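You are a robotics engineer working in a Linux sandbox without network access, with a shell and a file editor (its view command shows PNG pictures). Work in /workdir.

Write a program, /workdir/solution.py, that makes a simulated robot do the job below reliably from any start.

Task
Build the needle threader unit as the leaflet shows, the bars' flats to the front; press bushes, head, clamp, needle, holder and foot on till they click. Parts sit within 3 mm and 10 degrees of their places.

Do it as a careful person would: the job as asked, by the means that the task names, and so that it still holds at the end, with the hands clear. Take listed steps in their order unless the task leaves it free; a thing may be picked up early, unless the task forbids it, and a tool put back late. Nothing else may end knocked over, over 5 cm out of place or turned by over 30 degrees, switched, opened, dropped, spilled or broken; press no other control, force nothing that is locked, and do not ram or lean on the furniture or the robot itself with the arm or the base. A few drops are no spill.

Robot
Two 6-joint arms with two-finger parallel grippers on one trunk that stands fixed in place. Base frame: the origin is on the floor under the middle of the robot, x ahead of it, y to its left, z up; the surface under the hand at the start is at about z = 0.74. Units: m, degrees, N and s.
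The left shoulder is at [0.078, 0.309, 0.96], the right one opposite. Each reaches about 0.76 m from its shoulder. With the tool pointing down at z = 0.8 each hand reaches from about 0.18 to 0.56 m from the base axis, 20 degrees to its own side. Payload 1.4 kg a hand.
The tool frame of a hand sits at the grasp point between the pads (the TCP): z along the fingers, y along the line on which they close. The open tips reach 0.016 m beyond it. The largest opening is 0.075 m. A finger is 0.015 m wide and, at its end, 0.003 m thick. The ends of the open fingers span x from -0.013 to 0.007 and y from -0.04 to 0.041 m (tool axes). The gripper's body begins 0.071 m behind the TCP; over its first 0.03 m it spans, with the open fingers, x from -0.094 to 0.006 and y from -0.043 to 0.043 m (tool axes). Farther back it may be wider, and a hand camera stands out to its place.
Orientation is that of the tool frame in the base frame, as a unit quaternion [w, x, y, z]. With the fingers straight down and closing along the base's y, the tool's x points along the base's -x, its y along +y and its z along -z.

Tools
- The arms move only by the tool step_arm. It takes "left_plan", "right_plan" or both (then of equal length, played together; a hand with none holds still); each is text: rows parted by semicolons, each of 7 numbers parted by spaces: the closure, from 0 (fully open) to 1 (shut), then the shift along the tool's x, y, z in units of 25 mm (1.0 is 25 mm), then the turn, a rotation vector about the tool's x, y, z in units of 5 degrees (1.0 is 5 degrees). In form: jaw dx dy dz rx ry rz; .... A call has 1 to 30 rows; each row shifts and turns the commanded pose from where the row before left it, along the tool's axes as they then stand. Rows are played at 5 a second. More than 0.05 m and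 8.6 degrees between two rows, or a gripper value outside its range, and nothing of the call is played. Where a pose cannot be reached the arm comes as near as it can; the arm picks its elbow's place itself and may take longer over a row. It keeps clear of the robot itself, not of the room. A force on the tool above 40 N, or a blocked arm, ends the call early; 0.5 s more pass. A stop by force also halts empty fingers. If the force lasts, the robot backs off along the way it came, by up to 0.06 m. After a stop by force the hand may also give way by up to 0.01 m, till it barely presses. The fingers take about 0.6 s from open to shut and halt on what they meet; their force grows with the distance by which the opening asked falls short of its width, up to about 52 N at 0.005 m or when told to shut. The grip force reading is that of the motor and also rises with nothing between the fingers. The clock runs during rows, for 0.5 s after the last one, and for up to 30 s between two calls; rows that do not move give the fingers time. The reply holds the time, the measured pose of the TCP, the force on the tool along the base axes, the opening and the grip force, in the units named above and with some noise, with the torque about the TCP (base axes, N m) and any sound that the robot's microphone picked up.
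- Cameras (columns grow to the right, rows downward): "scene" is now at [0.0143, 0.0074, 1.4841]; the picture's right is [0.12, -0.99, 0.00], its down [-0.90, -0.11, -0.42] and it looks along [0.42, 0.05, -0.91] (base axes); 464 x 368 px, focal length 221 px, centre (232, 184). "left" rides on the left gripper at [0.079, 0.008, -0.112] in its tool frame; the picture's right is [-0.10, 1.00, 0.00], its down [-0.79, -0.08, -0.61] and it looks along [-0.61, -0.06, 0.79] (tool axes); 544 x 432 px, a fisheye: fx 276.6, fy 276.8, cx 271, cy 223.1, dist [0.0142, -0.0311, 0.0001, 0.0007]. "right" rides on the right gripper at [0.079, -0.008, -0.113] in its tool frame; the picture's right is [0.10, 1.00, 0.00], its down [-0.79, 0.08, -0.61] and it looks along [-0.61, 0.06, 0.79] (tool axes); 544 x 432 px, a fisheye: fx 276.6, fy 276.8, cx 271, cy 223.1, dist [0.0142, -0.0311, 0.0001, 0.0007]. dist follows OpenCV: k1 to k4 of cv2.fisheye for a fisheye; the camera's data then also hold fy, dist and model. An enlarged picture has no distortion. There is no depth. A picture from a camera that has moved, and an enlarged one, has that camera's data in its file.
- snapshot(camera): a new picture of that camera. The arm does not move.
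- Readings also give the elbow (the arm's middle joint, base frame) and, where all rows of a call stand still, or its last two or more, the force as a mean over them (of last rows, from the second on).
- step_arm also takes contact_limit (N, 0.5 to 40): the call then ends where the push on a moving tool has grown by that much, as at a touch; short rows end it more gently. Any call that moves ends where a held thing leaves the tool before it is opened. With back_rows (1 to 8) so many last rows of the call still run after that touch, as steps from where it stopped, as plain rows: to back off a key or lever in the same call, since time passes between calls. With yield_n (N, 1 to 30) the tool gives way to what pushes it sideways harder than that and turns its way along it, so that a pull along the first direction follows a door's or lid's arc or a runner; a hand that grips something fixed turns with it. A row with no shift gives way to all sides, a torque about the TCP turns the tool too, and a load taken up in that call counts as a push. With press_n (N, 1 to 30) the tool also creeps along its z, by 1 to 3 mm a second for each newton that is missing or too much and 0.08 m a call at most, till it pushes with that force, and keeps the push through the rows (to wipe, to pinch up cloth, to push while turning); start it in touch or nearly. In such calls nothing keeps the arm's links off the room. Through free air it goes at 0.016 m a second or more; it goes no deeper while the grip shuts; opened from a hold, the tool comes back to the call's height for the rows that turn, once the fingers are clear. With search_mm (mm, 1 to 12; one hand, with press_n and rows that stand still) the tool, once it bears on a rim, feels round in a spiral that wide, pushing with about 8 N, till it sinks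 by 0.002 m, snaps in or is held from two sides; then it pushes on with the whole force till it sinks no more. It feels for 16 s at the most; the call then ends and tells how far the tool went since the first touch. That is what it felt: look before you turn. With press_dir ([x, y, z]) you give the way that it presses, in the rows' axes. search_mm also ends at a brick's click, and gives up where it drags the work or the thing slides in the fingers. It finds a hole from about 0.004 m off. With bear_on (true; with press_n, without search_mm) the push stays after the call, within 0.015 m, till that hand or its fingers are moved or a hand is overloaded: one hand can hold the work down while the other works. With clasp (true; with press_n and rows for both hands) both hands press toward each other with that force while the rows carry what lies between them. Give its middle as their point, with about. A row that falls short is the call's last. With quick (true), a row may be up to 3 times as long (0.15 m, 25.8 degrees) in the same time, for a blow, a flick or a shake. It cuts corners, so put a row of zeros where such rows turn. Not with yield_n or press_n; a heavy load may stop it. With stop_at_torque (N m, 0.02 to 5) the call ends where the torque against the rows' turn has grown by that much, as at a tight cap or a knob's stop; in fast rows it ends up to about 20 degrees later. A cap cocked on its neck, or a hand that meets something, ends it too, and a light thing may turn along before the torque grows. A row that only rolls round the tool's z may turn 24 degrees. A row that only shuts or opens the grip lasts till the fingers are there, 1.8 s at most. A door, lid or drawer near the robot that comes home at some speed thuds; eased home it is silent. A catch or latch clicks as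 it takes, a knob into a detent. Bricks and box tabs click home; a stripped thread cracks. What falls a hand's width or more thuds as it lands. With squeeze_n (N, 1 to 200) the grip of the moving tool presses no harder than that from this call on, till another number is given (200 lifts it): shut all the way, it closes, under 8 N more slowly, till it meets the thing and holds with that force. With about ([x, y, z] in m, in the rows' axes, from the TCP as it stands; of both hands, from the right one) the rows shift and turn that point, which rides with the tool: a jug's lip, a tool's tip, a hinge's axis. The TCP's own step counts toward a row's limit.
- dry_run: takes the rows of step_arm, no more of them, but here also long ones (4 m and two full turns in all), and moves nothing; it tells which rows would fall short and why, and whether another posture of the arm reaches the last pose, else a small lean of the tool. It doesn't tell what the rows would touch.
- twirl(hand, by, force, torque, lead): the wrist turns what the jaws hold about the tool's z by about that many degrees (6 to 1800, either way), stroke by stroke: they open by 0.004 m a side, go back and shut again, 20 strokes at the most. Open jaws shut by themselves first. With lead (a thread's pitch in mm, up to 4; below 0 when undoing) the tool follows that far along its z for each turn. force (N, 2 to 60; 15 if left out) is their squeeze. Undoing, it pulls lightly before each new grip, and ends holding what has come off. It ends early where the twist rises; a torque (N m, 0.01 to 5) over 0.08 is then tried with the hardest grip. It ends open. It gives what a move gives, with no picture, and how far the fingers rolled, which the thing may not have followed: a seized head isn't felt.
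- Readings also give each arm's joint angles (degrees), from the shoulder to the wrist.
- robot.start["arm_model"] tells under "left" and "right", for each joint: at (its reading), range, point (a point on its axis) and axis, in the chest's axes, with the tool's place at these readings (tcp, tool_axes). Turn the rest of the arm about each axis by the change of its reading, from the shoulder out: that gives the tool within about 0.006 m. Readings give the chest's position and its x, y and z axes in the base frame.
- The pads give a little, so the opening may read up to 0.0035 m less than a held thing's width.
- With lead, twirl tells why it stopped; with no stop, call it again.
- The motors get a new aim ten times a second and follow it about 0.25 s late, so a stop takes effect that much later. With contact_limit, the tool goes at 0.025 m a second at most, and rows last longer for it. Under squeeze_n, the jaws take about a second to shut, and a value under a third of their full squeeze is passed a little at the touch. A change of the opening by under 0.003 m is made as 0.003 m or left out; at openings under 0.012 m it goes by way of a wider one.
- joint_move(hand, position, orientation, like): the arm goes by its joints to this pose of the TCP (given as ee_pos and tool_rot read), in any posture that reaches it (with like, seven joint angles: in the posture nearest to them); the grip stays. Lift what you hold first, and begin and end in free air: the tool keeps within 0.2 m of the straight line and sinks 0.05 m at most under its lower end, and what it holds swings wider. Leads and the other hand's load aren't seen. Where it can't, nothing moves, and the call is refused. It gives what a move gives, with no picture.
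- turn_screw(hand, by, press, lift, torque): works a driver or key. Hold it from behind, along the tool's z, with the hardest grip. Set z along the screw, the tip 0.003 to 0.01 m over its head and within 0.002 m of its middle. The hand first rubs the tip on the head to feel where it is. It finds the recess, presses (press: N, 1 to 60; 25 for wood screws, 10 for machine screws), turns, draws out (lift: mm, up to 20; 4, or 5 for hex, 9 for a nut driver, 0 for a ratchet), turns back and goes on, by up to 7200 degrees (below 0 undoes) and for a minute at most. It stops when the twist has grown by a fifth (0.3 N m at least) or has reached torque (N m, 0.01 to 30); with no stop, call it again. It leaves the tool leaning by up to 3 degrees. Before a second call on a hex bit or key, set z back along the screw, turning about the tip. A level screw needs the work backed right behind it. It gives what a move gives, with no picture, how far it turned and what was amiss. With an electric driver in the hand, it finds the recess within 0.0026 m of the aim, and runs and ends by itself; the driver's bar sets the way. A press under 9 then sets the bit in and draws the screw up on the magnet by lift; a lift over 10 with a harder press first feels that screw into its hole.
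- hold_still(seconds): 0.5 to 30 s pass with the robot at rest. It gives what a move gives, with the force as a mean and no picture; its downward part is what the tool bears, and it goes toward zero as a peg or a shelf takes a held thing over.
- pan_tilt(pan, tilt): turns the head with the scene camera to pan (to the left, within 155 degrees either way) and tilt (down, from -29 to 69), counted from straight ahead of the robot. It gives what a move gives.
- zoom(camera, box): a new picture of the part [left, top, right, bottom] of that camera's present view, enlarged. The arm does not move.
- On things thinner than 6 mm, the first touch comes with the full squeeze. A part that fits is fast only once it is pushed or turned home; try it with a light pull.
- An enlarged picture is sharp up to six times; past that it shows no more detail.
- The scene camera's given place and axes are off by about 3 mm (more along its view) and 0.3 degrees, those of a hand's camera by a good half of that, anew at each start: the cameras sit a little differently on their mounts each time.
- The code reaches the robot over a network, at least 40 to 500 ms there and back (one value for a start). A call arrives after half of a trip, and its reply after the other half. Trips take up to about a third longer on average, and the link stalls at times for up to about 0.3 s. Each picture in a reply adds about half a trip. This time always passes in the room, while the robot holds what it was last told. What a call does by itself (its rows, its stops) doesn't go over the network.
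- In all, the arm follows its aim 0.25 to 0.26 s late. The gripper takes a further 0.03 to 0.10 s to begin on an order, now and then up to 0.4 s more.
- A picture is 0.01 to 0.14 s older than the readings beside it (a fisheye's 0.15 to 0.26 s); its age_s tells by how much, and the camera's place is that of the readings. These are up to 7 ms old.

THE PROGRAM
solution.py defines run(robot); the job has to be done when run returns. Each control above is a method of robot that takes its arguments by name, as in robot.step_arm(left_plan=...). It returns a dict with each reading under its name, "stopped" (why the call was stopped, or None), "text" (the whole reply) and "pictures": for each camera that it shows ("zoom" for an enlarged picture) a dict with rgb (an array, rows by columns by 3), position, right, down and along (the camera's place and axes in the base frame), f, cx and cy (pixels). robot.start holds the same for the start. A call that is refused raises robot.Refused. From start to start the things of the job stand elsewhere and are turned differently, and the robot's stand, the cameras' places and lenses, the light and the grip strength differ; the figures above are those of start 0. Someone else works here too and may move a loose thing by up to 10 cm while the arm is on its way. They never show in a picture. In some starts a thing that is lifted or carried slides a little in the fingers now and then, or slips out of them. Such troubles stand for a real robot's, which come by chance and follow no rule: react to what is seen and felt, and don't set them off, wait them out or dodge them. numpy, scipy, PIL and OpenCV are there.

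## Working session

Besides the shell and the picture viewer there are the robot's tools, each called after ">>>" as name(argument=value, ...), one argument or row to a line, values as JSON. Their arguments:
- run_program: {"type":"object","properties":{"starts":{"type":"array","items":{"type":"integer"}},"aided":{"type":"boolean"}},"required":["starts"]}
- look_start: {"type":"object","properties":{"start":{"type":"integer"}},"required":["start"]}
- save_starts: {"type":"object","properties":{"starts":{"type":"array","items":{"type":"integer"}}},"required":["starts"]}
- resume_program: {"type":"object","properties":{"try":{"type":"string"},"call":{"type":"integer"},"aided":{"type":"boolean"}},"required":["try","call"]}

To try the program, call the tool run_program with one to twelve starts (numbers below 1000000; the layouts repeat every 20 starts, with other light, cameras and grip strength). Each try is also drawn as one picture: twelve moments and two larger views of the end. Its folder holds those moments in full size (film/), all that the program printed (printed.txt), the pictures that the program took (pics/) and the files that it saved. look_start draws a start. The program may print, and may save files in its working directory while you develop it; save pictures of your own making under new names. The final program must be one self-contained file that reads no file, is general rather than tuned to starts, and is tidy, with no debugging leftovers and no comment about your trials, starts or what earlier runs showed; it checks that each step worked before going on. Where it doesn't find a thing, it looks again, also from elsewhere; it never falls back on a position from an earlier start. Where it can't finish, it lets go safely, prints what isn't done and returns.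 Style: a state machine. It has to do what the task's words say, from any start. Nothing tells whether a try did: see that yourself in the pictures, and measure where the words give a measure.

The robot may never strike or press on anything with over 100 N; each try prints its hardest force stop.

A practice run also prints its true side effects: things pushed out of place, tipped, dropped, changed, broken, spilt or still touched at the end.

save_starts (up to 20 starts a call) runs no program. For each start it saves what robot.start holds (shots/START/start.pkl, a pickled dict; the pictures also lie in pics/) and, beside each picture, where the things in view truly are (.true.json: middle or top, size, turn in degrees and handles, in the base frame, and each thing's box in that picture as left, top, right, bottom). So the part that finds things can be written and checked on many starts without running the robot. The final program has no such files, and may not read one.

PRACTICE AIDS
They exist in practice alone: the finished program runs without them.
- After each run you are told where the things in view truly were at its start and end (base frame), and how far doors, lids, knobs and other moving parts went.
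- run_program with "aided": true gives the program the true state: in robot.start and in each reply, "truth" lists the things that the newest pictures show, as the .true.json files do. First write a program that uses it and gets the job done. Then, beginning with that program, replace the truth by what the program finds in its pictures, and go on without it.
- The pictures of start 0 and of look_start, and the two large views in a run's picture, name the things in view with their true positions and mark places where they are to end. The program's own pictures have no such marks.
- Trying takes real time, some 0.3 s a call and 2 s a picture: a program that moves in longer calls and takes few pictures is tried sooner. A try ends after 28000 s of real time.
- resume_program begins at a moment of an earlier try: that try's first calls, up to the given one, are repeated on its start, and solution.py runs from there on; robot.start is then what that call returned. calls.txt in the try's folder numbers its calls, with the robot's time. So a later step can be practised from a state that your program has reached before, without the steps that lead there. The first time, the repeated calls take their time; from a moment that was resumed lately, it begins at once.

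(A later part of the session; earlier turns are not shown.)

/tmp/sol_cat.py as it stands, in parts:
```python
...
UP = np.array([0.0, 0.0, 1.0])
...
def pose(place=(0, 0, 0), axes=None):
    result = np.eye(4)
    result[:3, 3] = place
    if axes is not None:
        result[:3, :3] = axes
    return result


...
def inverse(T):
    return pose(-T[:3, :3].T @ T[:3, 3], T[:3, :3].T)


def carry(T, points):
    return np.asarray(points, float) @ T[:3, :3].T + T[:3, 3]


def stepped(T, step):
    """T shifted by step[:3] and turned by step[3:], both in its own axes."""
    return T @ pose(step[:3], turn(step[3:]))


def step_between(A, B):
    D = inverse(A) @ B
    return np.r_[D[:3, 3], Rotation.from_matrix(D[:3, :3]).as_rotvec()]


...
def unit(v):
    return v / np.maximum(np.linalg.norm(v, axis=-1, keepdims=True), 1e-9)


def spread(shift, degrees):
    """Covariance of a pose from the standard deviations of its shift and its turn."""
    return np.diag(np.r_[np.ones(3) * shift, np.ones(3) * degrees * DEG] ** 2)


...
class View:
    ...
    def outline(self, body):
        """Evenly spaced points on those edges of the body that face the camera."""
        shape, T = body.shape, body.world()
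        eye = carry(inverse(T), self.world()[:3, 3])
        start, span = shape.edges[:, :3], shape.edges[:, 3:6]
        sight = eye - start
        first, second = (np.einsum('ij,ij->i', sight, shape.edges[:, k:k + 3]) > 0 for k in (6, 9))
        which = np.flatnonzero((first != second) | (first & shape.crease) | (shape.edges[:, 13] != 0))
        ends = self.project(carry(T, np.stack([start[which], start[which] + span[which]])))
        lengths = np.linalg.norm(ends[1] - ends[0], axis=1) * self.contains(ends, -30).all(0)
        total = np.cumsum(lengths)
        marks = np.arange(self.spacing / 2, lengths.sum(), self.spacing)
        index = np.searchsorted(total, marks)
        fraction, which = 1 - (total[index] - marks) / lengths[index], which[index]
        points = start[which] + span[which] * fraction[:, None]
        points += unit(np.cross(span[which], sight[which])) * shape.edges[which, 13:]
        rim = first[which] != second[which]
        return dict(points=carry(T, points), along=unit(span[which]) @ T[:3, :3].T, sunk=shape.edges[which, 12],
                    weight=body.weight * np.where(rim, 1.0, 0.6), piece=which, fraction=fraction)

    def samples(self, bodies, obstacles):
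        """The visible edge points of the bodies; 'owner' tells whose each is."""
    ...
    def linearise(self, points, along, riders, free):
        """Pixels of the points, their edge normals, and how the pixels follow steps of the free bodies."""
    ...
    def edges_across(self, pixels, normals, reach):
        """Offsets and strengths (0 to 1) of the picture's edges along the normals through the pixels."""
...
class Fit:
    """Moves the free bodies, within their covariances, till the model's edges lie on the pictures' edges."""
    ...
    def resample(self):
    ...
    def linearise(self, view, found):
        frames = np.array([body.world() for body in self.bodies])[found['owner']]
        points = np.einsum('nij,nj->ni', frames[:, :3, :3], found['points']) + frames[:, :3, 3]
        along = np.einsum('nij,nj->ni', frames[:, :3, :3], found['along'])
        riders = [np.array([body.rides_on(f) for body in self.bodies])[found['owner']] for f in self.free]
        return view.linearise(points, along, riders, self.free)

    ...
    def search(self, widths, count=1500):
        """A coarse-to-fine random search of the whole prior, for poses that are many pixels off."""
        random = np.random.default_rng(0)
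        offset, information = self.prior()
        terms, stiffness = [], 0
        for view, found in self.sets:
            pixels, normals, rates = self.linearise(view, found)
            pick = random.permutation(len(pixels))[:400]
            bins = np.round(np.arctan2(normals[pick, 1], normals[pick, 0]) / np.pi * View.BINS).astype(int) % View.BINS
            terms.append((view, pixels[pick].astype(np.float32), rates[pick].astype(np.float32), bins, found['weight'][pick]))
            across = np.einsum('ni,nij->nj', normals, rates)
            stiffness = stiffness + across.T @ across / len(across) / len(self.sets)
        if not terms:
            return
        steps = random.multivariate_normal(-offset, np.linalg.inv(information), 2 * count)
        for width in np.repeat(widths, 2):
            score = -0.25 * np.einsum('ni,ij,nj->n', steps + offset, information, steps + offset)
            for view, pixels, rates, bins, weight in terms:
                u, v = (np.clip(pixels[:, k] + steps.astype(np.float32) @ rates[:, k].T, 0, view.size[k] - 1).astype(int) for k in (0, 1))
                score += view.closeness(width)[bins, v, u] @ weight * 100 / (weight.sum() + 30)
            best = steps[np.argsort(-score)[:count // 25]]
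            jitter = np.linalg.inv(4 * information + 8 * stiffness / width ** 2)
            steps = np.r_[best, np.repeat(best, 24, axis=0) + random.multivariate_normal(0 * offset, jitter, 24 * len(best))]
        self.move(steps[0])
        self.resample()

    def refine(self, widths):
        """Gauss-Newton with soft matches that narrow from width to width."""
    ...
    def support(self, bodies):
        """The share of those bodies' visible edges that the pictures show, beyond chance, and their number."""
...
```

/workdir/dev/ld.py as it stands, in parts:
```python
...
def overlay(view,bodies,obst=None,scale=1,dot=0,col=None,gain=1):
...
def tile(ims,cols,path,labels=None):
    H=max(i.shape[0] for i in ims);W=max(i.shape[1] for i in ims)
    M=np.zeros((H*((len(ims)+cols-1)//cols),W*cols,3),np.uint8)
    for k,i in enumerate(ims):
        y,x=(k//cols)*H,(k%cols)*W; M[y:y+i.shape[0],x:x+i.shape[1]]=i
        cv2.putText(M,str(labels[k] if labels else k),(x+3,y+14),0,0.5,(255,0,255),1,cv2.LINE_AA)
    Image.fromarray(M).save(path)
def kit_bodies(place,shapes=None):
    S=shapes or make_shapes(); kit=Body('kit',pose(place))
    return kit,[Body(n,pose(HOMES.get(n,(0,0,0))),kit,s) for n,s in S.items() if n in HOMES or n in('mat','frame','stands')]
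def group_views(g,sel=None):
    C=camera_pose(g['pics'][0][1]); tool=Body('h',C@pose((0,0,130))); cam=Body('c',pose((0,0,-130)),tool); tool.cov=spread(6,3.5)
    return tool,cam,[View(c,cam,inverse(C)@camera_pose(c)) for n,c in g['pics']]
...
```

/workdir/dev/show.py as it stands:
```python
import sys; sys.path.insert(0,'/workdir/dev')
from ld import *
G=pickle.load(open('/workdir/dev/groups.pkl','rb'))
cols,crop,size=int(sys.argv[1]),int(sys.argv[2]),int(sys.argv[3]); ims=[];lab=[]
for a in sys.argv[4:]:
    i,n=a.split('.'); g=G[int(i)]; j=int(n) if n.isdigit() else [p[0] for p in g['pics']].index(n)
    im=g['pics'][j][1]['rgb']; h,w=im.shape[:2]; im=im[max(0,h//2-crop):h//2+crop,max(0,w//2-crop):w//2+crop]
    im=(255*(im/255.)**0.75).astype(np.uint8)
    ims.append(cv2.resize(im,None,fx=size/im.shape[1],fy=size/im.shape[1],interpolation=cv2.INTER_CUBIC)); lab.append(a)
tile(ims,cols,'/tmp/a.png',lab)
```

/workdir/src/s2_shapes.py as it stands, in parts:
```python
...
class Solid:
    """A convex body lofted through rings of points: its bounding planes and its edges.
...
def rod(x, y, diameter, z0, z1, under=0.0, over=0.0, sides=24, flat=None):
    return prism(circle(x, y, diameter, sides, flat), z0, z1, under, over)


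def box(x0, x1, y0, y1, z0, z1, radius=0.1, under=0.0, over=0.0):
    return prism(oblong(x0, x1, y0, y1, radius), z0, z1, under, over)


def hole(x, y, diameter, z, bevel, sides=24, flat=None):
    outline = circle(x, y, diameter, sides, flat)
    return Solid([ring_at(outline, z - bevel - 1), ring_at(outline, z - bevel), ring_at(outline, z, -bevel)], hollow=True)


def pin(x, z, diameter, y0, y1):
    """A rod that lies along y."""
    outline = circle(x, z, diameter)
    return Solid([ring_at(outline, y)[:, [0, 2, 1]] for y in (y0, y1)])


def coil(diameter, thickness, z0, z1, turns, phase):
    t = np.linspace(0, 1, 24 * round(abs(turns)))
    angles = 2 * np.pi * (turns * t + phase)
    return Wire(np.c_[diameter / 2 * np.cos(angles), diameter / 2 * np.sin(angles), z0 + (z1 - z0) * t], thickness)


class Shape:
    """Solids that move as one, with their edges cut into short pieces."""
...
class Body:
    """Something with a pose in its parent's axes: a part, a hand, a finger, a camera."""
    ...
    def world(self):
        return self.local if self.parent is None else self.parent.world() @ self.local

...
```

View /tmp/a.png

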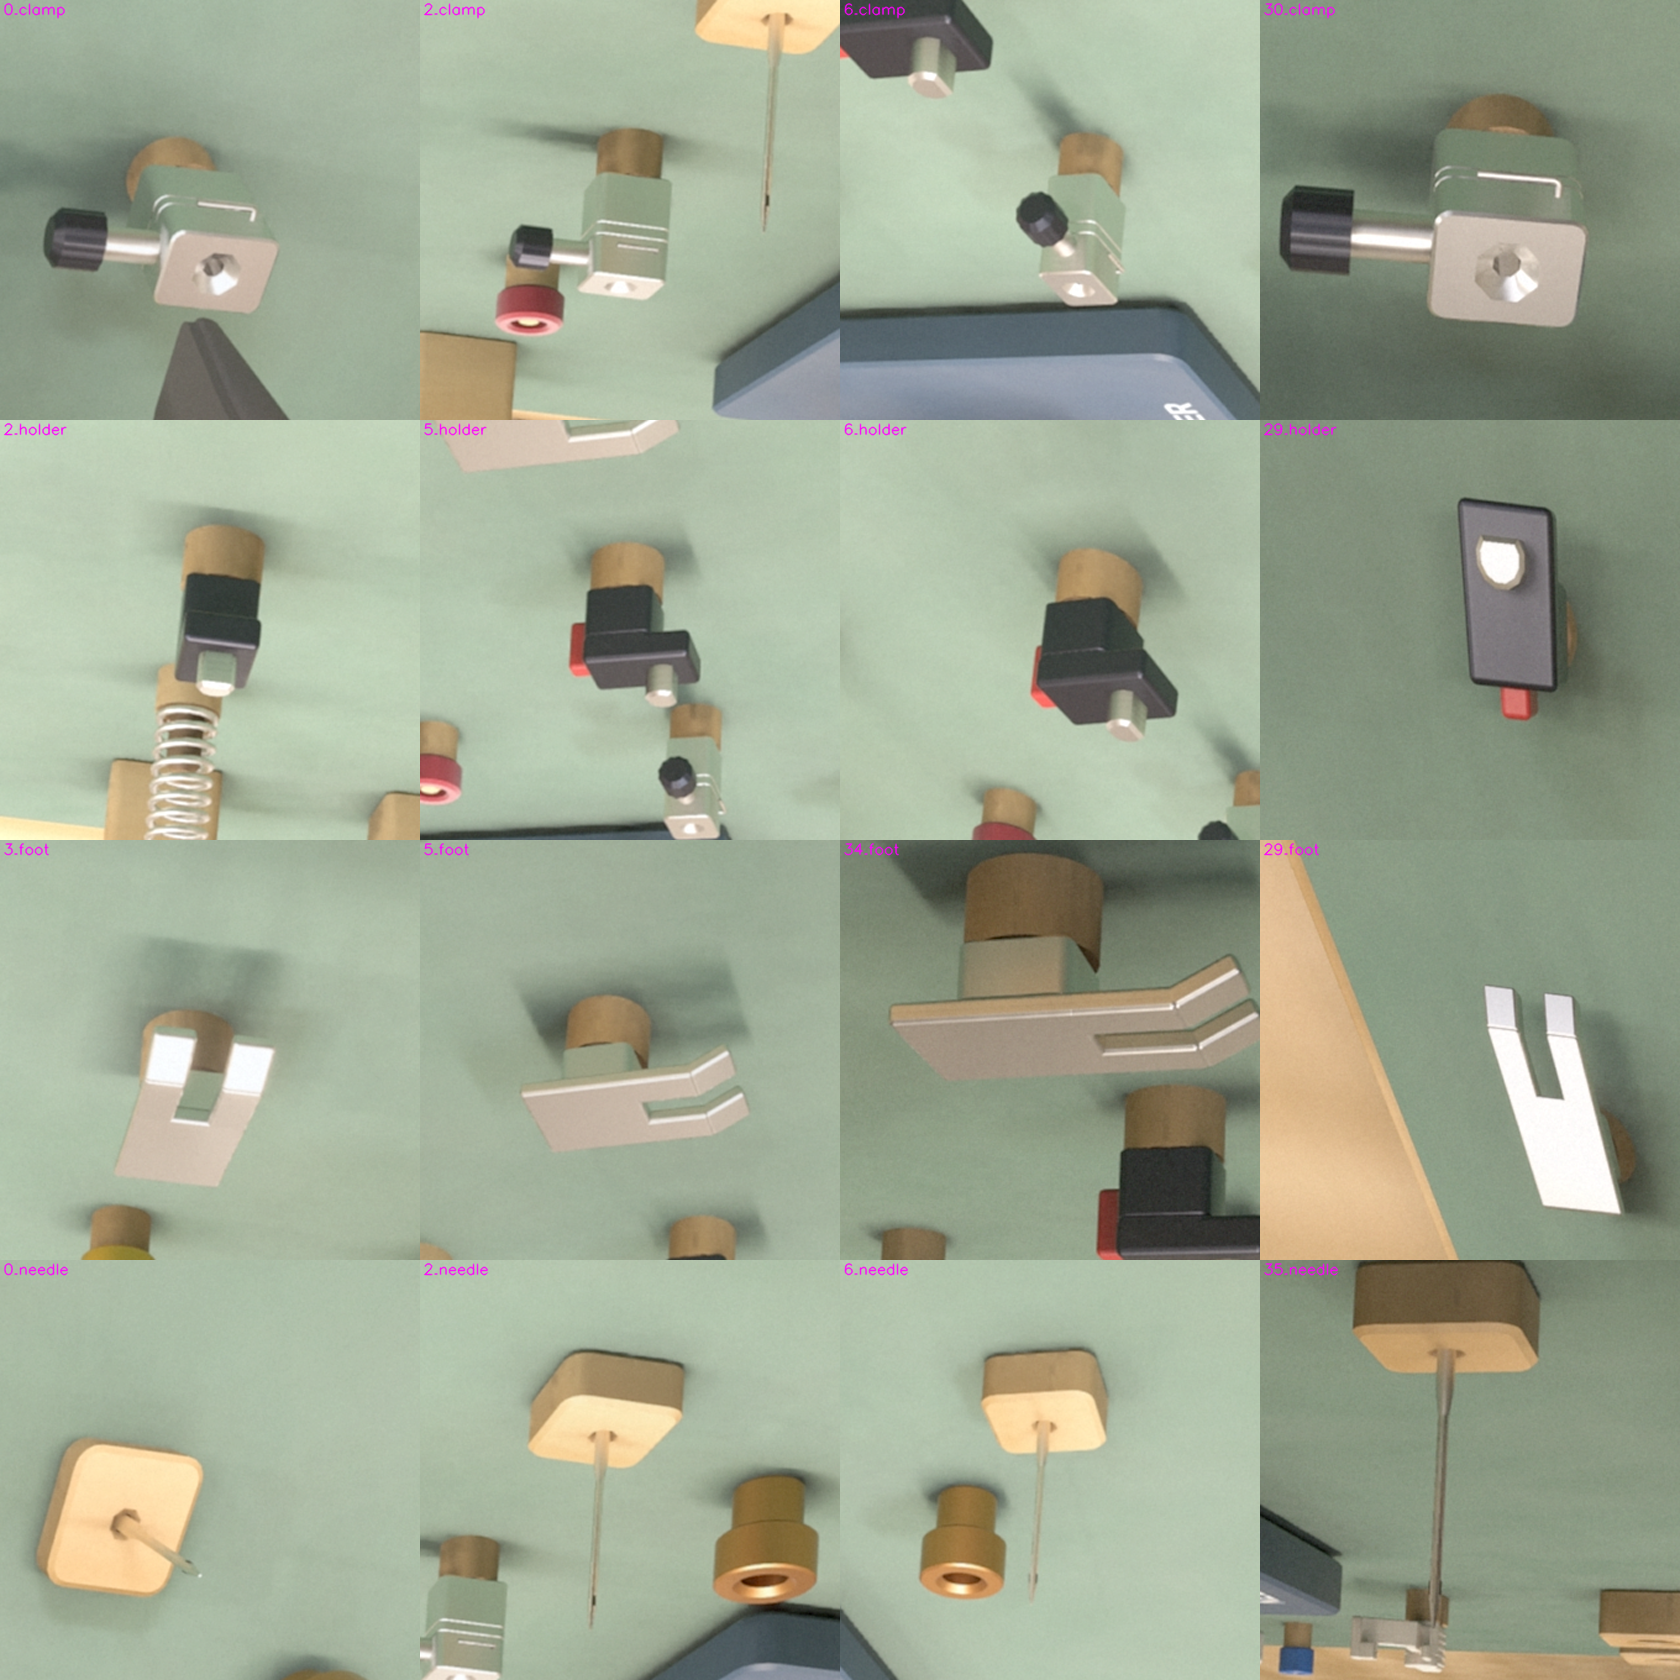

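```bash
cd /workdir; python3 dev/show.py 4 190 420 20.head 22.head 24.head 49.head 20.lever 22.lever 24.lever 21.stop 25.rs 21.rs 23.st 23.sb 4.nt 7.pt 33.pt 3.spring
```

```text
(no output)
```

View /tmp/a.png

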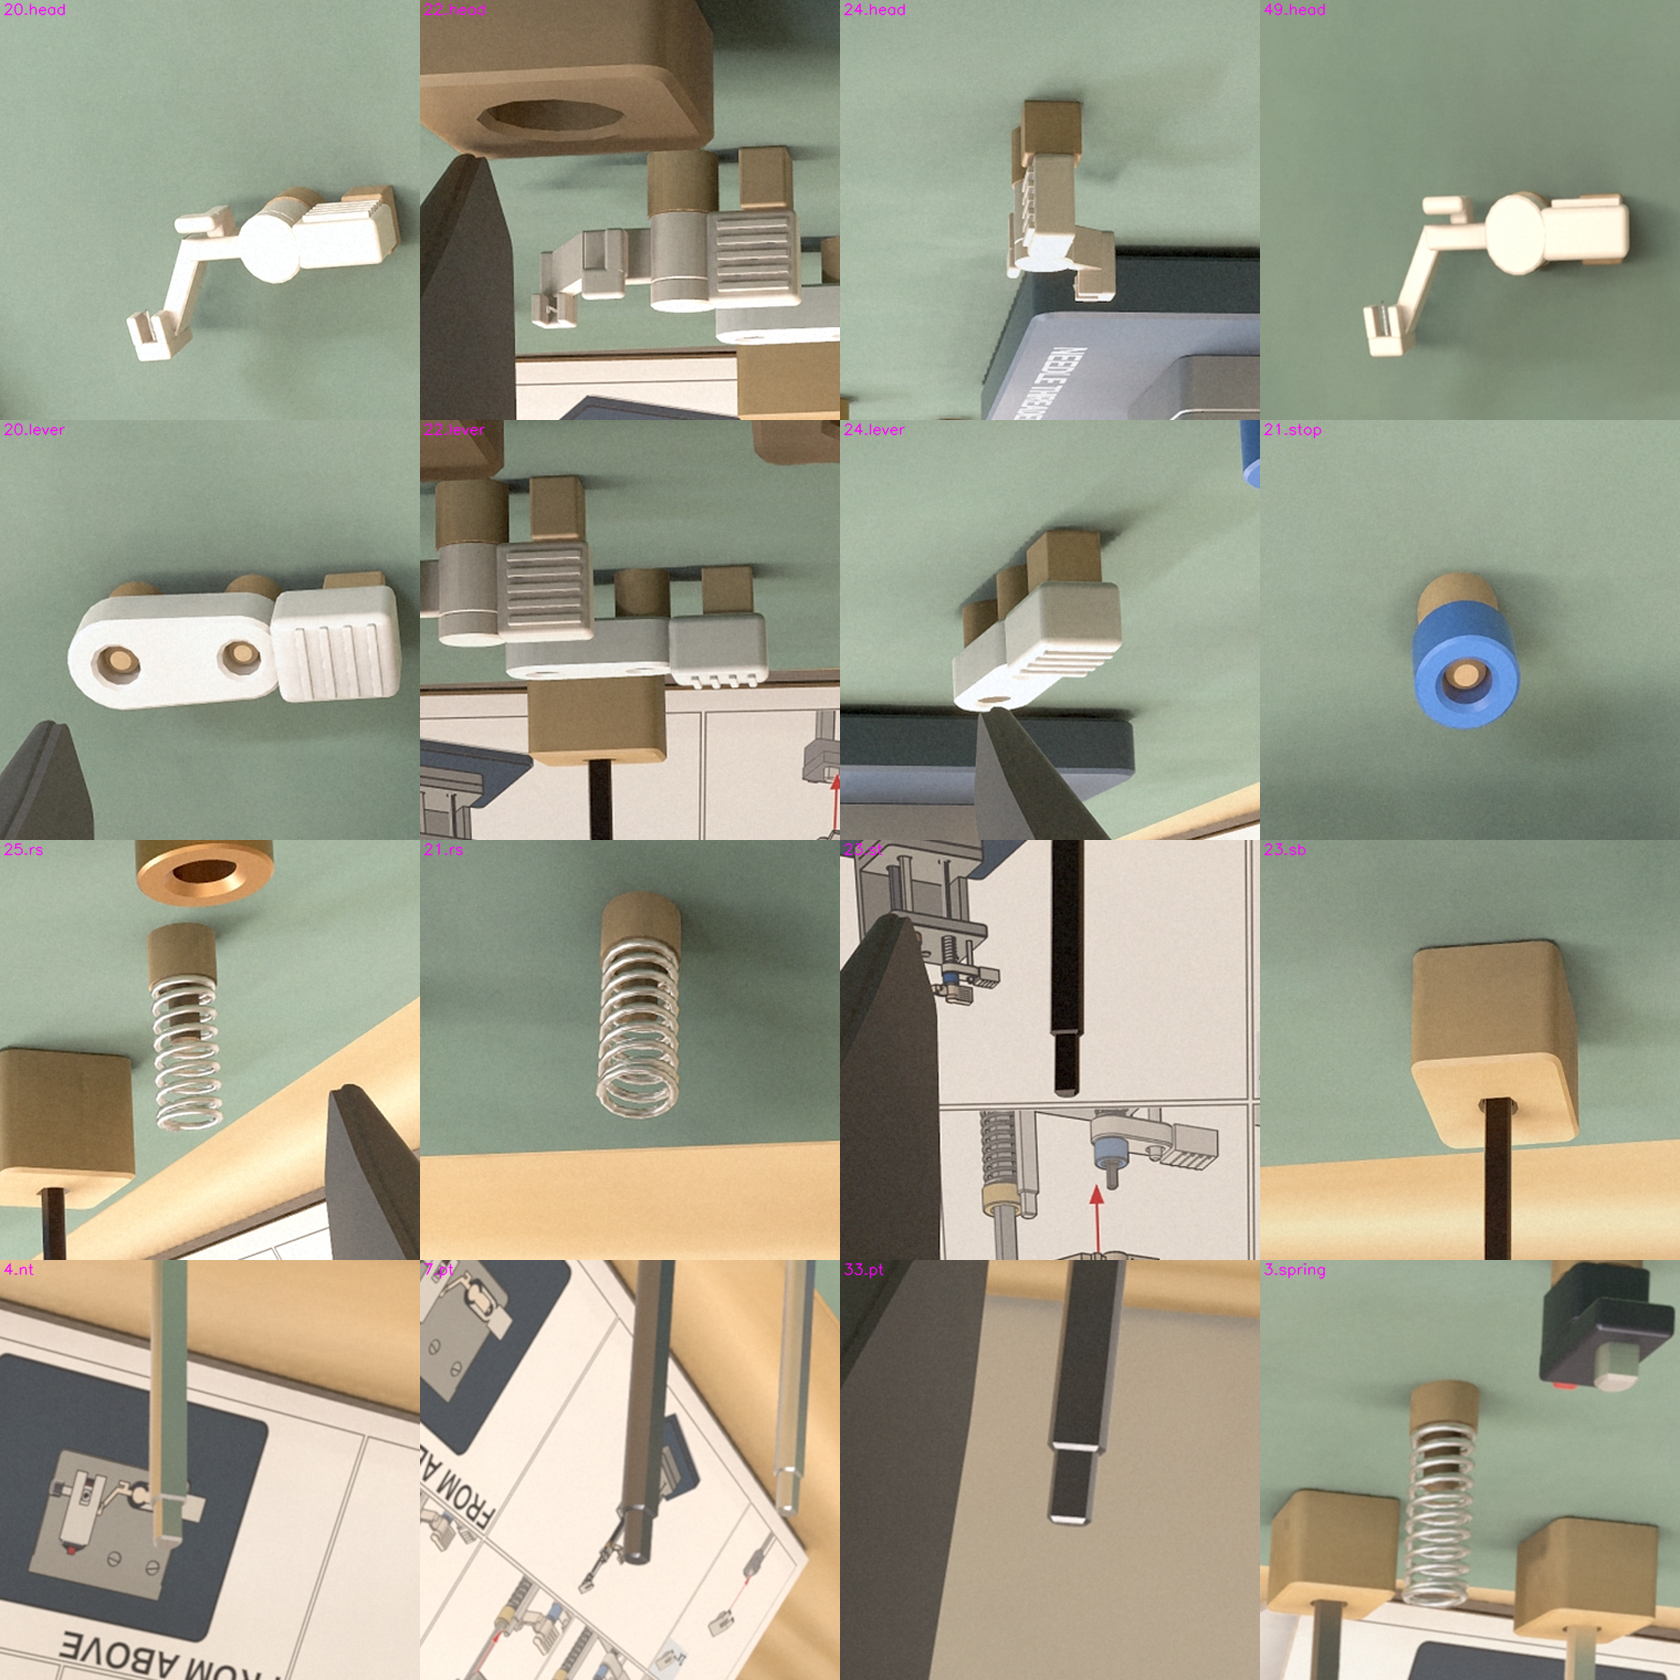

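```bash
cd /workdir; python3 - <<'EOF'
import re
s=open('src/s2_shapes.py').read()
s=s.replace('''def coil(''','''def beam(x0, y0, z0, x1, y1, z1, width, height):
    """A bar of oblong section between two points."""
    ends = np.array([[x0, y0, z0], [x1, y1, z1]], float)
    side = unit(np.cross(UP, ends[1] - ends[0]))
    top = unit(np.cross(ends[1] - ends[0], side))
    return Solid([[end + a * width / 2 * side + b * height / 2 * top for a, b in ((1, 1), (-1, 1), (-1, -1), (1, -1))] for end in ends])


def coil(''')
open('src/s2_shapes.py','w').write(s)
EOF
cat > src/s3_model.py <<'EOF'


# ---------------------------------------------------------------- the kit (mm; x to the rear, y to the left, z up)

def make_shapes():
    return dict(
        mat=Shape(box(-175, 110, -305, 280, -3, 0)),
        frame=Shape(box(-55, 55, -75, 75, 0, 10, 6, 0, 1),
                    box(-20, 34, -32, 42, 10, 22, 4, 0, 0.6), box(-20, 34, -32, 42, 22, 31, 4, 0.6, 0.6),
                    box(33, 40, -32, 42, 10, 92, 1, 0, 0.6), box(11, 33, 37, 42, 31, 84, 0.6),
                    box(-20, 40, -32, 44, 84, 92, 4, 0.6, 0.6), rod(-5, 33, 4, 92, 126, 0, 0.8),
                    hole(0, -12, 12, 92, 1, 12), hole(19, -12, 12, 92, 1, 12), hole(-5, 17, 5.5, 92, 1, 12),
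                    hole(0, -12, 7.5, 31, 0.8, 12, 2.7), hole(19, -12, 7.5, 31, 0.8, 12, 2.7), hole(-5, 17, 5.5, 31, 0.8, 12, 1.9),
                    rod(26, 13, 6, 92, 93.5, 0, 1.2), rod(26, 35, 6, 92, 93.5, 0, 1.2)),
        stands=Shape(rod(0, -135, 10.5, 0, 8), rod(0, -200, 12, 0, 8), rod(0, -265, 10.5, 0, 8), rod(70, 200, 9, 0, 8), rod(0, 225, 9, 0, 8),
                     rod(-60, -135, 10.5, 0, 8), rod(-60, -200, 12, 0, 8), rod(-60, -265, 12, 0, 8), rod(-60, 135, 9, 0, 8),
                     rod(0, 135, 9, 0, 8), rod(0, 151, 8, 0, 8), box(-4, 4, 160, 168, 0, 8), box(-63, -57, 143, 149, 0, 8),
                     box(58, 82, 123, 147, 0, 22, 3, 0, 1), box(57, 83, -148, -122, 0, 22, 3, 0, 1), box(57, 83, -213, -187, 0, 22, 3, 0, 1),
                     box(-129, -111, -144, -126, 0, 7, 3, 0, 1),
                     box(-135, -105, 120, 150, 0, 8, 3, 0, 1), hole(-120, 135, 13, 8, 1, 12),
                     box(-135, -105, 175, 205, 0, 8, 3, 0, 1), hole(-120, 190, 13, 8, 1, 12)),
        bush=Shape(rod(0, 0, 12, 0, 9, 0.6), rod(0, 0, 16, 9, 17, 0.5, 0.5), hole(0, 0, 7.6, 17, 1.2)),
        shaft=Shape(rod(0, 0, 5, 0, 109, 0.5, 0.3, 12, 1.7), rod(0, 0, 3.8, 109, 118, 0, 0.5, 12, 1.2)),
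        needle_bar=Shape(rod(0, 0, 7, 0, 122, 0.6, 0.4, 12, 2.5), rod(0, 0, 5, 122, 130, 0, 0.6, 12, 1.7)),
        presser_bar=Shape(rod(0, 0, 7, 0, 155, 0.6, 0.4, 12, 2.5), rod(0, 0, 5, 155, 164, 0, 0.6, 12, 1.7)),
        oil_ring=Shape(rod(0, 0, 14, 0, 7, 0.6, 0.6), hole(0, 0, 7.6, 7, 1)),
        presser_collar=Shape(rod(0, 0, 14, 0, 8, 0.5, 0.5), hole(0, 0, 7.6, 8, 1)),
        stop_collar=Shape(rod(0, 0, 11, 0, 8, 0.5, 0.5), hole(0, 0, 5.5, 8, 0.8)),
        presser_spring=Shape(coil(11.5, 1.2, 0.6, 33.4, 11, 0)),
        return_spring=Shape(coil(8.5, 0.9, 0.5, 21.5, 9, 0)),
        lever=Shape(box(-6.5, 6.5, -6.5, 22, 0, 7, 6, 0.4, 0.4), box(-6.5, 6.5, 21, 36, 0, 9, 1.3, 1, 1), hole(0, 0, 5.5, 7, 0.6, 12), hole(0, 16, 4.6, 7, 0.6, 12)),
        head=Shape(rod(0, 0, 9, 0, 12, 0.3, 0.3), box(-3, 3, 4, 15, 0, 12, 0.8, 0.8, 0.8), box(-1.3, 1.3, -12, -4, 2, 8),
                   beam(0, -11, 5, 11, -16, 5, 2.6, 6), box(8, 13, -21, -16, 6, 12), box(-5, -3, -12, -7, 5, 10)),
        clamp=Shape(box(-5, 5, -7, 7, 0, 10, 1.3, 0.3, 0.3), box(-5, 5, -7, 7, 10, 18, 1.3, 0.3, 0.3), hole(0, 0, 2.4, 18, 1.7, 8),
                    pin(0, 14, 3.5, -13.5, -7), pin(0, 14, 7, -19, -13.5)),
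        needle=Shape(rod(0, 0, 2, 0, 12, 0.2, 0.3), rod(0, 0, 1.2, 12, 38, 0, 0.4)),
        holder=Shape(box(-6, 6, -6, 6, 0, 9, 1, 0.4, 0), box(-13, 6, -6, 6, 9, 14, 1, 0.5, 0.5), rod(-6, 0, 5, 14, 19.5, 0, 0.6, 12, 1.7),
                     box(6, 9, -2, 2, 4, 12, 0.5, 0.4, 0.4)),
        foot=Shape(box(-5, 5, -5, 5, 0, 6.5, 1), box(-7, 11.5, -8, 8, 6.5, 8.5), box(-16, -7, 2.7, 8, 6.5, 8.5), box(-16, -7, -8, -2.7, 6.5, 8.5),
                   beam(-16, 5.3, 7.5, -21, 5.3, 5, 5.3, 2), beam(-16, -5.3, 7.5, -21, -5.3, 5, 5.3, 2)),
    )


HOMES = dict(shaft=(70, 135, 0), needle_bar=(70, -135, 0), presser_bar=(70, -200, 0), oil_ring=(0, -135, 8), presser_collar=(0, -265, 8),
             stop_collar=(0, 225, 8), lever=(0, 135, 8), holder=(-60, -200, 8), foot=(-60, -265, 8), clamp=(-60, -135, 8), head=(-60, 135, 8),
             needle=(-120, -135, 0), presser_spring=(0, -200, 8), return_spring=(70, 200, 8))
EOF
cat > dev/bundle.py <<'EOF'
import sys,os; sys.path.insert(0,'/workdir/dev')
import ld
from ld import *
from scipy import sparse
PR={}
for fn in ('rod','box','hole','pin','coil','beam'):
    def mk(fn,f):
        def w(*a):
            s=f(*a); s.spec=(fn,[float(x) if not((fn=='rod' and i==7) or (fn=='hole' and i==5)) else x for i,x in enumerate(a)]); return s
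        return w
    PR[fn]=mk(fn,getattr(ld,fn)); setattr(ld,fn,PR[fn])
def specs(): return {n:[s.spec for s in sh.solids] for n,sh in ld.make_shapes().items()}
def build(SP): return {n:Shape(*[PR[f](*a) for f,a in l]) for n,l in SP.items()}
G=pickle.load(open('/workdir/dev/groups.pkl','rb'))
BUSH={500:[(550,357),(403,9)],450:[(546,232),(292,9)],350:[(452,-88),(453,95)]}
def dump(SP,names=None):
    for n,l in SP.items():
        if names and n not in names: continue
        print(n+'=Shape('+', '.join(f"{f}({', '.join(f'{x:.2f}'.rstrip('0').rstrip('.') for x in a)})" for f,a in l)+'),')
class World:
    def __init__(s,SP):
        s.SP=SP; S=build(SP); s.kits={}
        for K in ((500,105,753),(450,5,753),(350,5,753)):
            kit,B=kit_bodies(K,S)
            for b in B: b.cov=spread(0.12,0.25) if b.name in HOMES else None
            for x,y in BUSH[K[0]]:
                b=Body('bush',pose((x-K[0],y-K[1],0)),kit,S['bush']); b.cov=np.diag([1,1,1e-4,1e-8,1e-8,1e-8]); B.append(b)
            for b in B: b.prior=b.local
            s.kits[K[0]]=B
        s.groups={}
        for i,g in enumerate(G):
            if g['tag']!='fingers':
                tool,cam,vs=group_views(g); tool.prior=tool.local; s.groups[i]=(tool,vs,s.kits[g['K'][0]])
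        s.off=np.zeros(2)
        if os.path.exists('/workdir/dev/poses.pkl'):
            P=pickle.load(open('/workdir/dev/poses.pkl','rb'))
            for i,T in P.items(): s.groups[i][0].local=T
    def save(s): pickle.dump({i:g[0].local for i,g in s.groups.items()},open('/workdir/dev/poses.pkl','wb')); pickle.dump(s.SP,open('/workdir/dev/spec.pkl','wb'))
    def lock(s,which=None):
        for i,(tool,vs,B) in s.groups.items():
            if which and i not in which: continue
            tool.local=tool.prior; F=Fit(vs[:1],B,B,[tool]); F.search([12,6,3]); F.refine([3,2,1.5,1]); a=F.support(B)[0]
            F.views=vs; F.resample(); F.refine([8,6,4,3,2]); print(i,round(a,2),round(F.support(B)[0],2),end=' | '); vs[0].maps={}
    def step(s,width,SP0,sig=1.0,fixed=()):
        idx={};dE={};n=0;pri=[];pv=[]
        for name,l in s.SP.items():
            D=[];sizes=[len(PR[f](*a).edges) for f,a in l];o=0;rows=[];cols=[];vals=[]
            for k,(f,a) in enumerate(l):
                E=PR[f](*a).edges
                for j,x in enumerate(a):
                    if not isinstance(x,float) or (f=='rod' and j in(5,6) and x==0) or (f=='box' and j in(7,8) and x==0) or (f=='coil' and j==1): continue
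                    b=list(a);b[j]+=1e-3;E2=PR[f](*b).edges
                    if E2.shape!=E.shape: continue
                    small=(f=='rod' and j in(5,6)) or (f=='box' and j>=6) or (f=='hole' and j==4)
                    fix=(name,k,j) in fixed or (name!='frame' and name!='stands' and f in('rod','hole') and j<2 and SP0[name][k][1][j]==0) or (name=='stands' and f=='rod' and j in(0,1) and k<9) or (name in('stands','frame','mat') and SP0[name][k][1][j]==0 and ((f=='rod' and j==3) or (f=='box' and j==4) or name=='mat'))
                    idx[name,k,j]=n; D.append((n,o,o+len(E),(E2-E)[:,:6]/1e-3)); pri.append(0.003 if fix else 0.1*sig if small else 3*sig if name=='mat' else sig); pv.append(x-SP0[name][k][1][j]); n+=1
                o+=len(E)
            dE[name]=D
        free=[g[0] for g in s.groups.values()]+[b for B in s.kits.values() for b in B if b.cov is not None]
        col={id(b):n+6*k for k,b in enumerate(free)}; N=n+6*len(free)+2
        H=np.zeros((N,N));gr=np.zeros(N); H[range(n),range(n)]=1/np.array(pri)**2; gr[:n]=-np.array(pv)/np.array(pri)**2
        for b in free:
            c=col[id(b)];I=np.linalg.inv(b.cov);H[c:c+6,c:c+6]+=I;gr[c:c+6]-=I@step_between(b.prior,b.local)
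        H[-2:,-2:]+=np.eye(2); tot=0;cnt=0
        for i,(tool,vs,B) in s.groups.items():
            for v in vs:
                f=v.samples(B,B)
                if not len(f['owner']): continue
                u,nrm,J=v.linearise(f['points'],f['along'],[np.zeros(len(f['owner']),bool)],[tool]); Jc=np.einsum('ni,nij->nj',nrm,J)
                w=width if v.dist is None else max(1,width/3)
                pl,st=v.edges_across(u,nrm,int(3*w+1)); m=st*np.exp(-0.5*(pl/w)**2); m*=(f['weight']/(m.sum(1)+0.15)/w**2)[:,None]*(0.1 if v.dist is not None else 0.3)
                W=m.sum(1); r=(m*pl).sum(1); tot+=np.minimum((st*(np.abs(pl)<1.25)).sum(1),1).sum(); cnt+=len(W)
                gw=-Jc[:,:3]@tool.world()[:3,:3].T
                for o in np.unique(f['owner']):
                    b=B[o];k=f['owner']==o;T=b.world();gl=gw[k]@T[:3,:3];cols=list(range(col[id(tool)],col[id(tool)]+6));Js=[Jc[k]]
                    if v.dist is not None: cols+=[N-2,N-1];Js.append(nrm[k])
                    if b.cov is not None: cols+=list(range(col[id(b)],col[id(b)]+6));Js+=[gl,np.cross(carry(inverse(T),f['points'][k]),gl)]
                    pc=f['piece'][k];src=b.shape.source[pc];t=(b.shape.begin[pc]+b.shape.share[pc]*f['fraction'][k])[:,None]
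                    for c,lo,hi,D in dE[b.name]:
                        q=(src>=lo)&(src<hi)
                        if q.any():
                            d=D[src[q]-lo];z=np.zeros(len(src));z[q]=np.sum(gl[q]*(d[:,:3]*(1-t[q])+d[:,3:]*t[q]),1);cols.append(c);Js.append(z[:,None])
                    Jb=np.concatenate(Js,1);H[np.ix_(cols,cols)]+=(Jb.T*W[k])@Jb;gr[cols]+=Jb.T@r[k]
        x=np.linalg.solve(H,gr)*1.3
        for (name,k,j),c in idx.items():
            f,a=s.SP[name][k]; old=a[j]; a[j]+=x[c]
            if (f=='rod' and j in(5,6)) or (f=='box' and j>=6) or (f=='hole' and j==4): a[j]=max(a[j],0.08)
        for b in free: b.local=stepped(b.local,x[col[id(b)]:col[id(b)]+6])
        s.off+=x[-2:]
        for tool,vs,B in s.groups.values(): vs[0].centre=vs[0].centre+x[-2:]
        S=build(s.SP)
        for B in s.kits.values():
            for b in B: b.shape=S[b.name]
        print('width',width,'support',round(tot/cnt,3),'off',s.off,flush=True)
    def show(s,items,cols=4,crop=190,size=420,path='/tmp/a.png'):
        ims=[]
        for a in items:
            i,n=a.split('.'); g=G[int(i)]; j=int(n) if n.isdigit() else [p[0] for p in g['pics']].index(n)
            tool,vs,B=s.groups[int(i)]; sc=size/(2*crop); v=vs[j]; rgb=v.rgb; v.rgb=(255*(rgb/255.)**0.75).astype(np.uint8); im=overlay(v,B,scale=sc,dot=0.7); v.rgb=rgb; h,w=im.shape[:2]
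            ims.append(im[max(0,h//2-size//2):h//2+size//2,max(0,w//2-size//2):w//2+size//2])
        tile(ims,cols,path,items)
EOF
cat > /tmp/t5.py <<'EOF'
import sys; sys.path.insert(0,'/workdir/dev')
from bundle import *
W=World(specs()); W.lock(); SP0=specs()
for w in (8,6,6,5,4,4,3,3,3,2,2,2,1.5,1.5): W.step(w,SP0,1.5)
W.save(); dump(W.SP)
W.show('8.5 9.7 26.5 27.5 8.1 26.1 27.1 28.1 60.1 60.2 22.sb 3.pb'.split(),4,272,440)
EOF
time python3 /tmp/t5.py
```

```text
0 0.33 0.31 | 1 0.29 0.14 | 2 0.43 0.25 | 3 0.39 0.23 | 4 0.47 0.28 | 5 0.33 0.16 | 6 0.34 0.25 | 7 0.37 0.33 | 8 0.46 0.27 | 9 0.42 0.3 | 20 0.38 0.15 | 21 0.32 0.2 | 22 0.3 0.19 | 23 0.45 0.26 | 24 0.29 0.17 | 25 0.31 0.25 | 26 0.38 0.27 | 27 0.43 0.35 | 28 0.32 0.29 | 29 0.4 0.27 | 30 0.29 0.27 | 31 0.32 0.21 | 32 0.36 0.25 | 33 0.37 0.25 | 34 0.25 0.08 | 35 0.32 0.14 | 36 0.26 0.14 | 37 0.41 0.25 | 38 0.33 0.32 | 49 0.35 0.31 | 50 0.33 0.27 | 51 0.24 0.13 | 52 0.41 0.24 | 53 0.22 0.16 | 54 0.22 0.22 | 55 0.32 0.23 | 56 0.41 0.32 | 57 0.31 0.24 | 58 0.38 0.28 | 59 0.39 0.19 | 60 0.52 0.37 | 61 0.39 0.24 | 62 0.3 0.16 | width 8 support 0.373 off [-0.12 -0.02]
width 6 support 0.447 off [-0.11 -0.08]
width 6 support 0.47 off [-0.09 -0.13]
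width 5 support 0.479 off [-0.08 -0.18]
width 4 support 0.497 off [-0.07 -0.22]
width 4 support 0.517 off [-0.07 -0.23]
width 3 support 0.524 off [-0.07 -0.22]
width 3 support 0.551 off [-0.08 -0.2 ]
width 3 support 0.562 off [-0.09 -0.19]
width 2 support 0.568 off [-0.08 -0.16]
width 2 support 0.591 off [-0.08 -0.16]
width 2 support 0.597 off [-0.07 -0.16]
width 1.5 support 0.601 off [-0.07 -0.16]
width 1.5 support 0.608 off [-0.07 -0.15]
mat=Shape(box(-173.91, 119.97, -305.88, 283.53, -1.76, -0)),
frame=Shape(box(-54.85, 55.01, -74.95, 74.97, 0, 12.73, 6.06, 0, 0.08), box(-20.85, 34.66, -31.92, 42.07, 13.87, 26.13, 3.9, 0, 0.56), box(-20.91, 34.58, -31.93, 42.12, 25, 34.37, 4.03, 0.63, 0.08), box(31.75, 38.69, -31.62, 41.3, 14.04, 96.15, 0.11, 0, 1.56), box(12.57, 30.75, 36.13, 42, 31, 86.15, 0.08), box(-20.81, 38.87, -31.91, 42.22, 86.26, 94.96, 4.02, 0.21, 0.08), rod(-7.69, 32.24, 3.92, 92, 129.71, 0, 0.82), hole(-1.73, -11.84, 11.79, 95.73, 1.02, 12), hole(17.29, -11.84, 11.73, 95.71, 1.04, 12), hole(-7.79, 16.2, 5.46, 95.76, 1.03, 12), hole(0, -12, 7.5, 31, 0.8, 12, 2.7), hole(19, -12, 7.5, 31, 0.8, 12, 2.7), hole(-5, 17, 5.5, 31, 0.8, 12, 1.9), rod(24.48, 12.26, 7.21, 96.06, 96.21, 0, 0.3), rod(24.32, 34.28, 6.88, 96.27, 93.5, 0, 1.2)),
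stands=Shape(rod(-0, -135, 11.15, -0, 7.97), rod(-0, -200, 13.01, -0, 8.85), rod(0, -265, 10.98, 0, 7.36), rod(70, 200, 10.41, -0, 9.45), rod(0, 225, 8.9, -0, 7.64), rod(-60, -135, 11.03, -0, 8.28), rod(-60, -200, 13.02, 0, 8.19), rod(-60, -265, 12.98, 0, 8.35), rod(-60, 135, 9.2, -0, 8.01), rod(0.03, 135.09, 9.25, -0, 8), rod(-0.15, 151.04, 8.98, -0, 8), box(-3.99, 3.97, 161.01, 168.95, -0, 8), box(-63.96, -56.08, 143.06, 149.05, 0, 9.38), box(56.88, 83.07, 122.02, 148, 0, 23.09, 3.16, 0, 0.08), box(57.15, 82.91, -148.06, -121.96, 0, 22.97, 3.06, 0, 0.08), box(57.18, 82.79, -213.04, -187.02, 0, 23.05, 3.02, 0, 0.08), box(-128.97, -110.91, -143.99, -125.96, 0, 7.24, 3.04, 0, 0.08), box(-133.12, -106.97, 121.49, 148.04, 0, 8.97, 3, 0, 0.24), hole(-120, 135, 13, 8, 1, 12), box(-133.22, -106.77, 171.94, 206.13, 0, 6.81, 3.19, 0, 0.37), hole(-119.66, 185.51, 11.52, 8.53, 0.67, 12)),
bush=Shape(rod(0, 0, 11.03, -0.34, 9, 0.6), rod(-0, -0, 16.01, 8.97, 16.82, 0.26, 0.35), hole(-0, 0, 7.33, 16.91, 1.25)),
shaft=Shape(rod(-0, 0, 4.47, 0, 109.99, 0.5, 0.3, 12, 0.55), rod(0, -0, 3.23, 109, 117.16, 0, 0.53, 12, 0.39)),
needle_bar=Shape(rod(-0, -0, 6.88, -0, 121.75, 0.6, 0.44, 12, 2.22), rod(0, 0, 5.08, 121.75, 130.28, 0, 0.54, 12, 1.6)),
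presser_bar=Shape(rod(-0, -0, 6.82, -0, 158.03, 0.6, 0.41, 12, 2.12), rod(-0, 0, 4.98, 155, 164.65, 0, 0.6, 12, 1.52)),
oil_ring=Shape(rod(0, -0, 13.96, 0.06, 6.6, 0.44, 0.54), hole(0, 0, 7.53, 6.77, 0.74)),
presser_collar=Shape(rod(0, 0, 13.97, 0.06, 7.87, 0.37, 0.17), hole(0, -0, 7.39, 8.12, 0.78)),
stop_collar=Shape(rod(-0, -0, 10.96, -0.17, 7.6, 0.4, 0.08), hole(0, 0, 5.21, 7.95, 0.72)),
presser_spring=Shape(coil(11.05, 1.2, 1.38, 33.79, 11.03, 0)),
return_spring=Shape(coil(8.73, 0.9, 2.52, 21.76, 8.91, 0.06)),
lever=Shape(box(-6.26, 6.31, -6.54, 21.46, 0.05, 7.39, 5.92, 0.31, 0.08), box(-5.97, 6.06, 20.52, 35.87, -0.19, 8.85, 1.42, 1.17, 0.08), hole(0, 0, 5.39, 7.46, 0.13, 12), hole(0, 16, 4.6, 7, 0.6, 12)),
head=Shape(rod(0, 0, 8.7, -0.31, 11.62, 0.3, 0.08), box(-3.65, 2.88, 3.71, 15.02, 1.28, 11.54, 0.19, 0.93, 0.13), box(-1.25, 1.44, -13.02, -3.98, 1.35, 8.09), beam(-0.92, -12.2, 4.48, 13.09, -19.55, 4.42, 2.06, 6.51), box(7.53, 13.44, -22.35, -17.64, 7.89, 11.65), box(-4.35, -2.6, -12.26, -7.06, 7.34, 10.7)),
clamp=Shape(box(-4.93, 4.99, -6.44, 6.52, -0.06, 8.81, 1.32, 0.18, 0.08), box(-4.99, 4.94, -6.47, 6.4, 10.58, 17.79, 1.35, 0.2, 0.08), hole(0, -0, 2.35, 18.04, 1.59, 8), pin(-0.25, 14.07, 1.31, -13.5, -7.22), pin(-0.02, 12.97, 7, -18.62, -13.37)),
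needle=Shape(rod(0, 0, 3.98, -0, 8.04, 0.2, 0.08), rod(-0, -0, 0.25, 12.03, 38, 0, 0.29)),
holder=Shape(box(-5.85, 5.88, -5.84, 5.85, 0.01, 8.84, 0.66, 0.14, 0), box(-12.75, 5.7, -5.91, 5.84, 9.09, 13.89, 0.32, 0.19, 0.23), rod(-7.56, 0, 6.04, 14.08, 18.89, 0, 0.08, 12, 2.01), box(5.87, 9.4, -1.91, 1.91, 4.17, 12.78, 0.34, 0.36, 0.15)),
foot=Shape(box(-5.4, 5.47, -5.88, 6.45, 0.24, 7.36, 0.88), box(-6.69, 10.74, -7.88, 7.95, 8.68, 8.7), box(-15.82, -6.54, 2.46, 7.93, 8.67, 8.67), box(-15.89, -6.51, -7.9, -2.41, 8.66, 8.68), beam(-15.9, 5.1, 8.77, -21.46, 5.17, 5.6, 5.28, 0.04), beam(-15.92, -5.14, 8.78, -21.5, -5.12, 5.62, 5.45, 0.1)),
real	1m43.113s
user	3m3.912s
sys	0m1.811s
```

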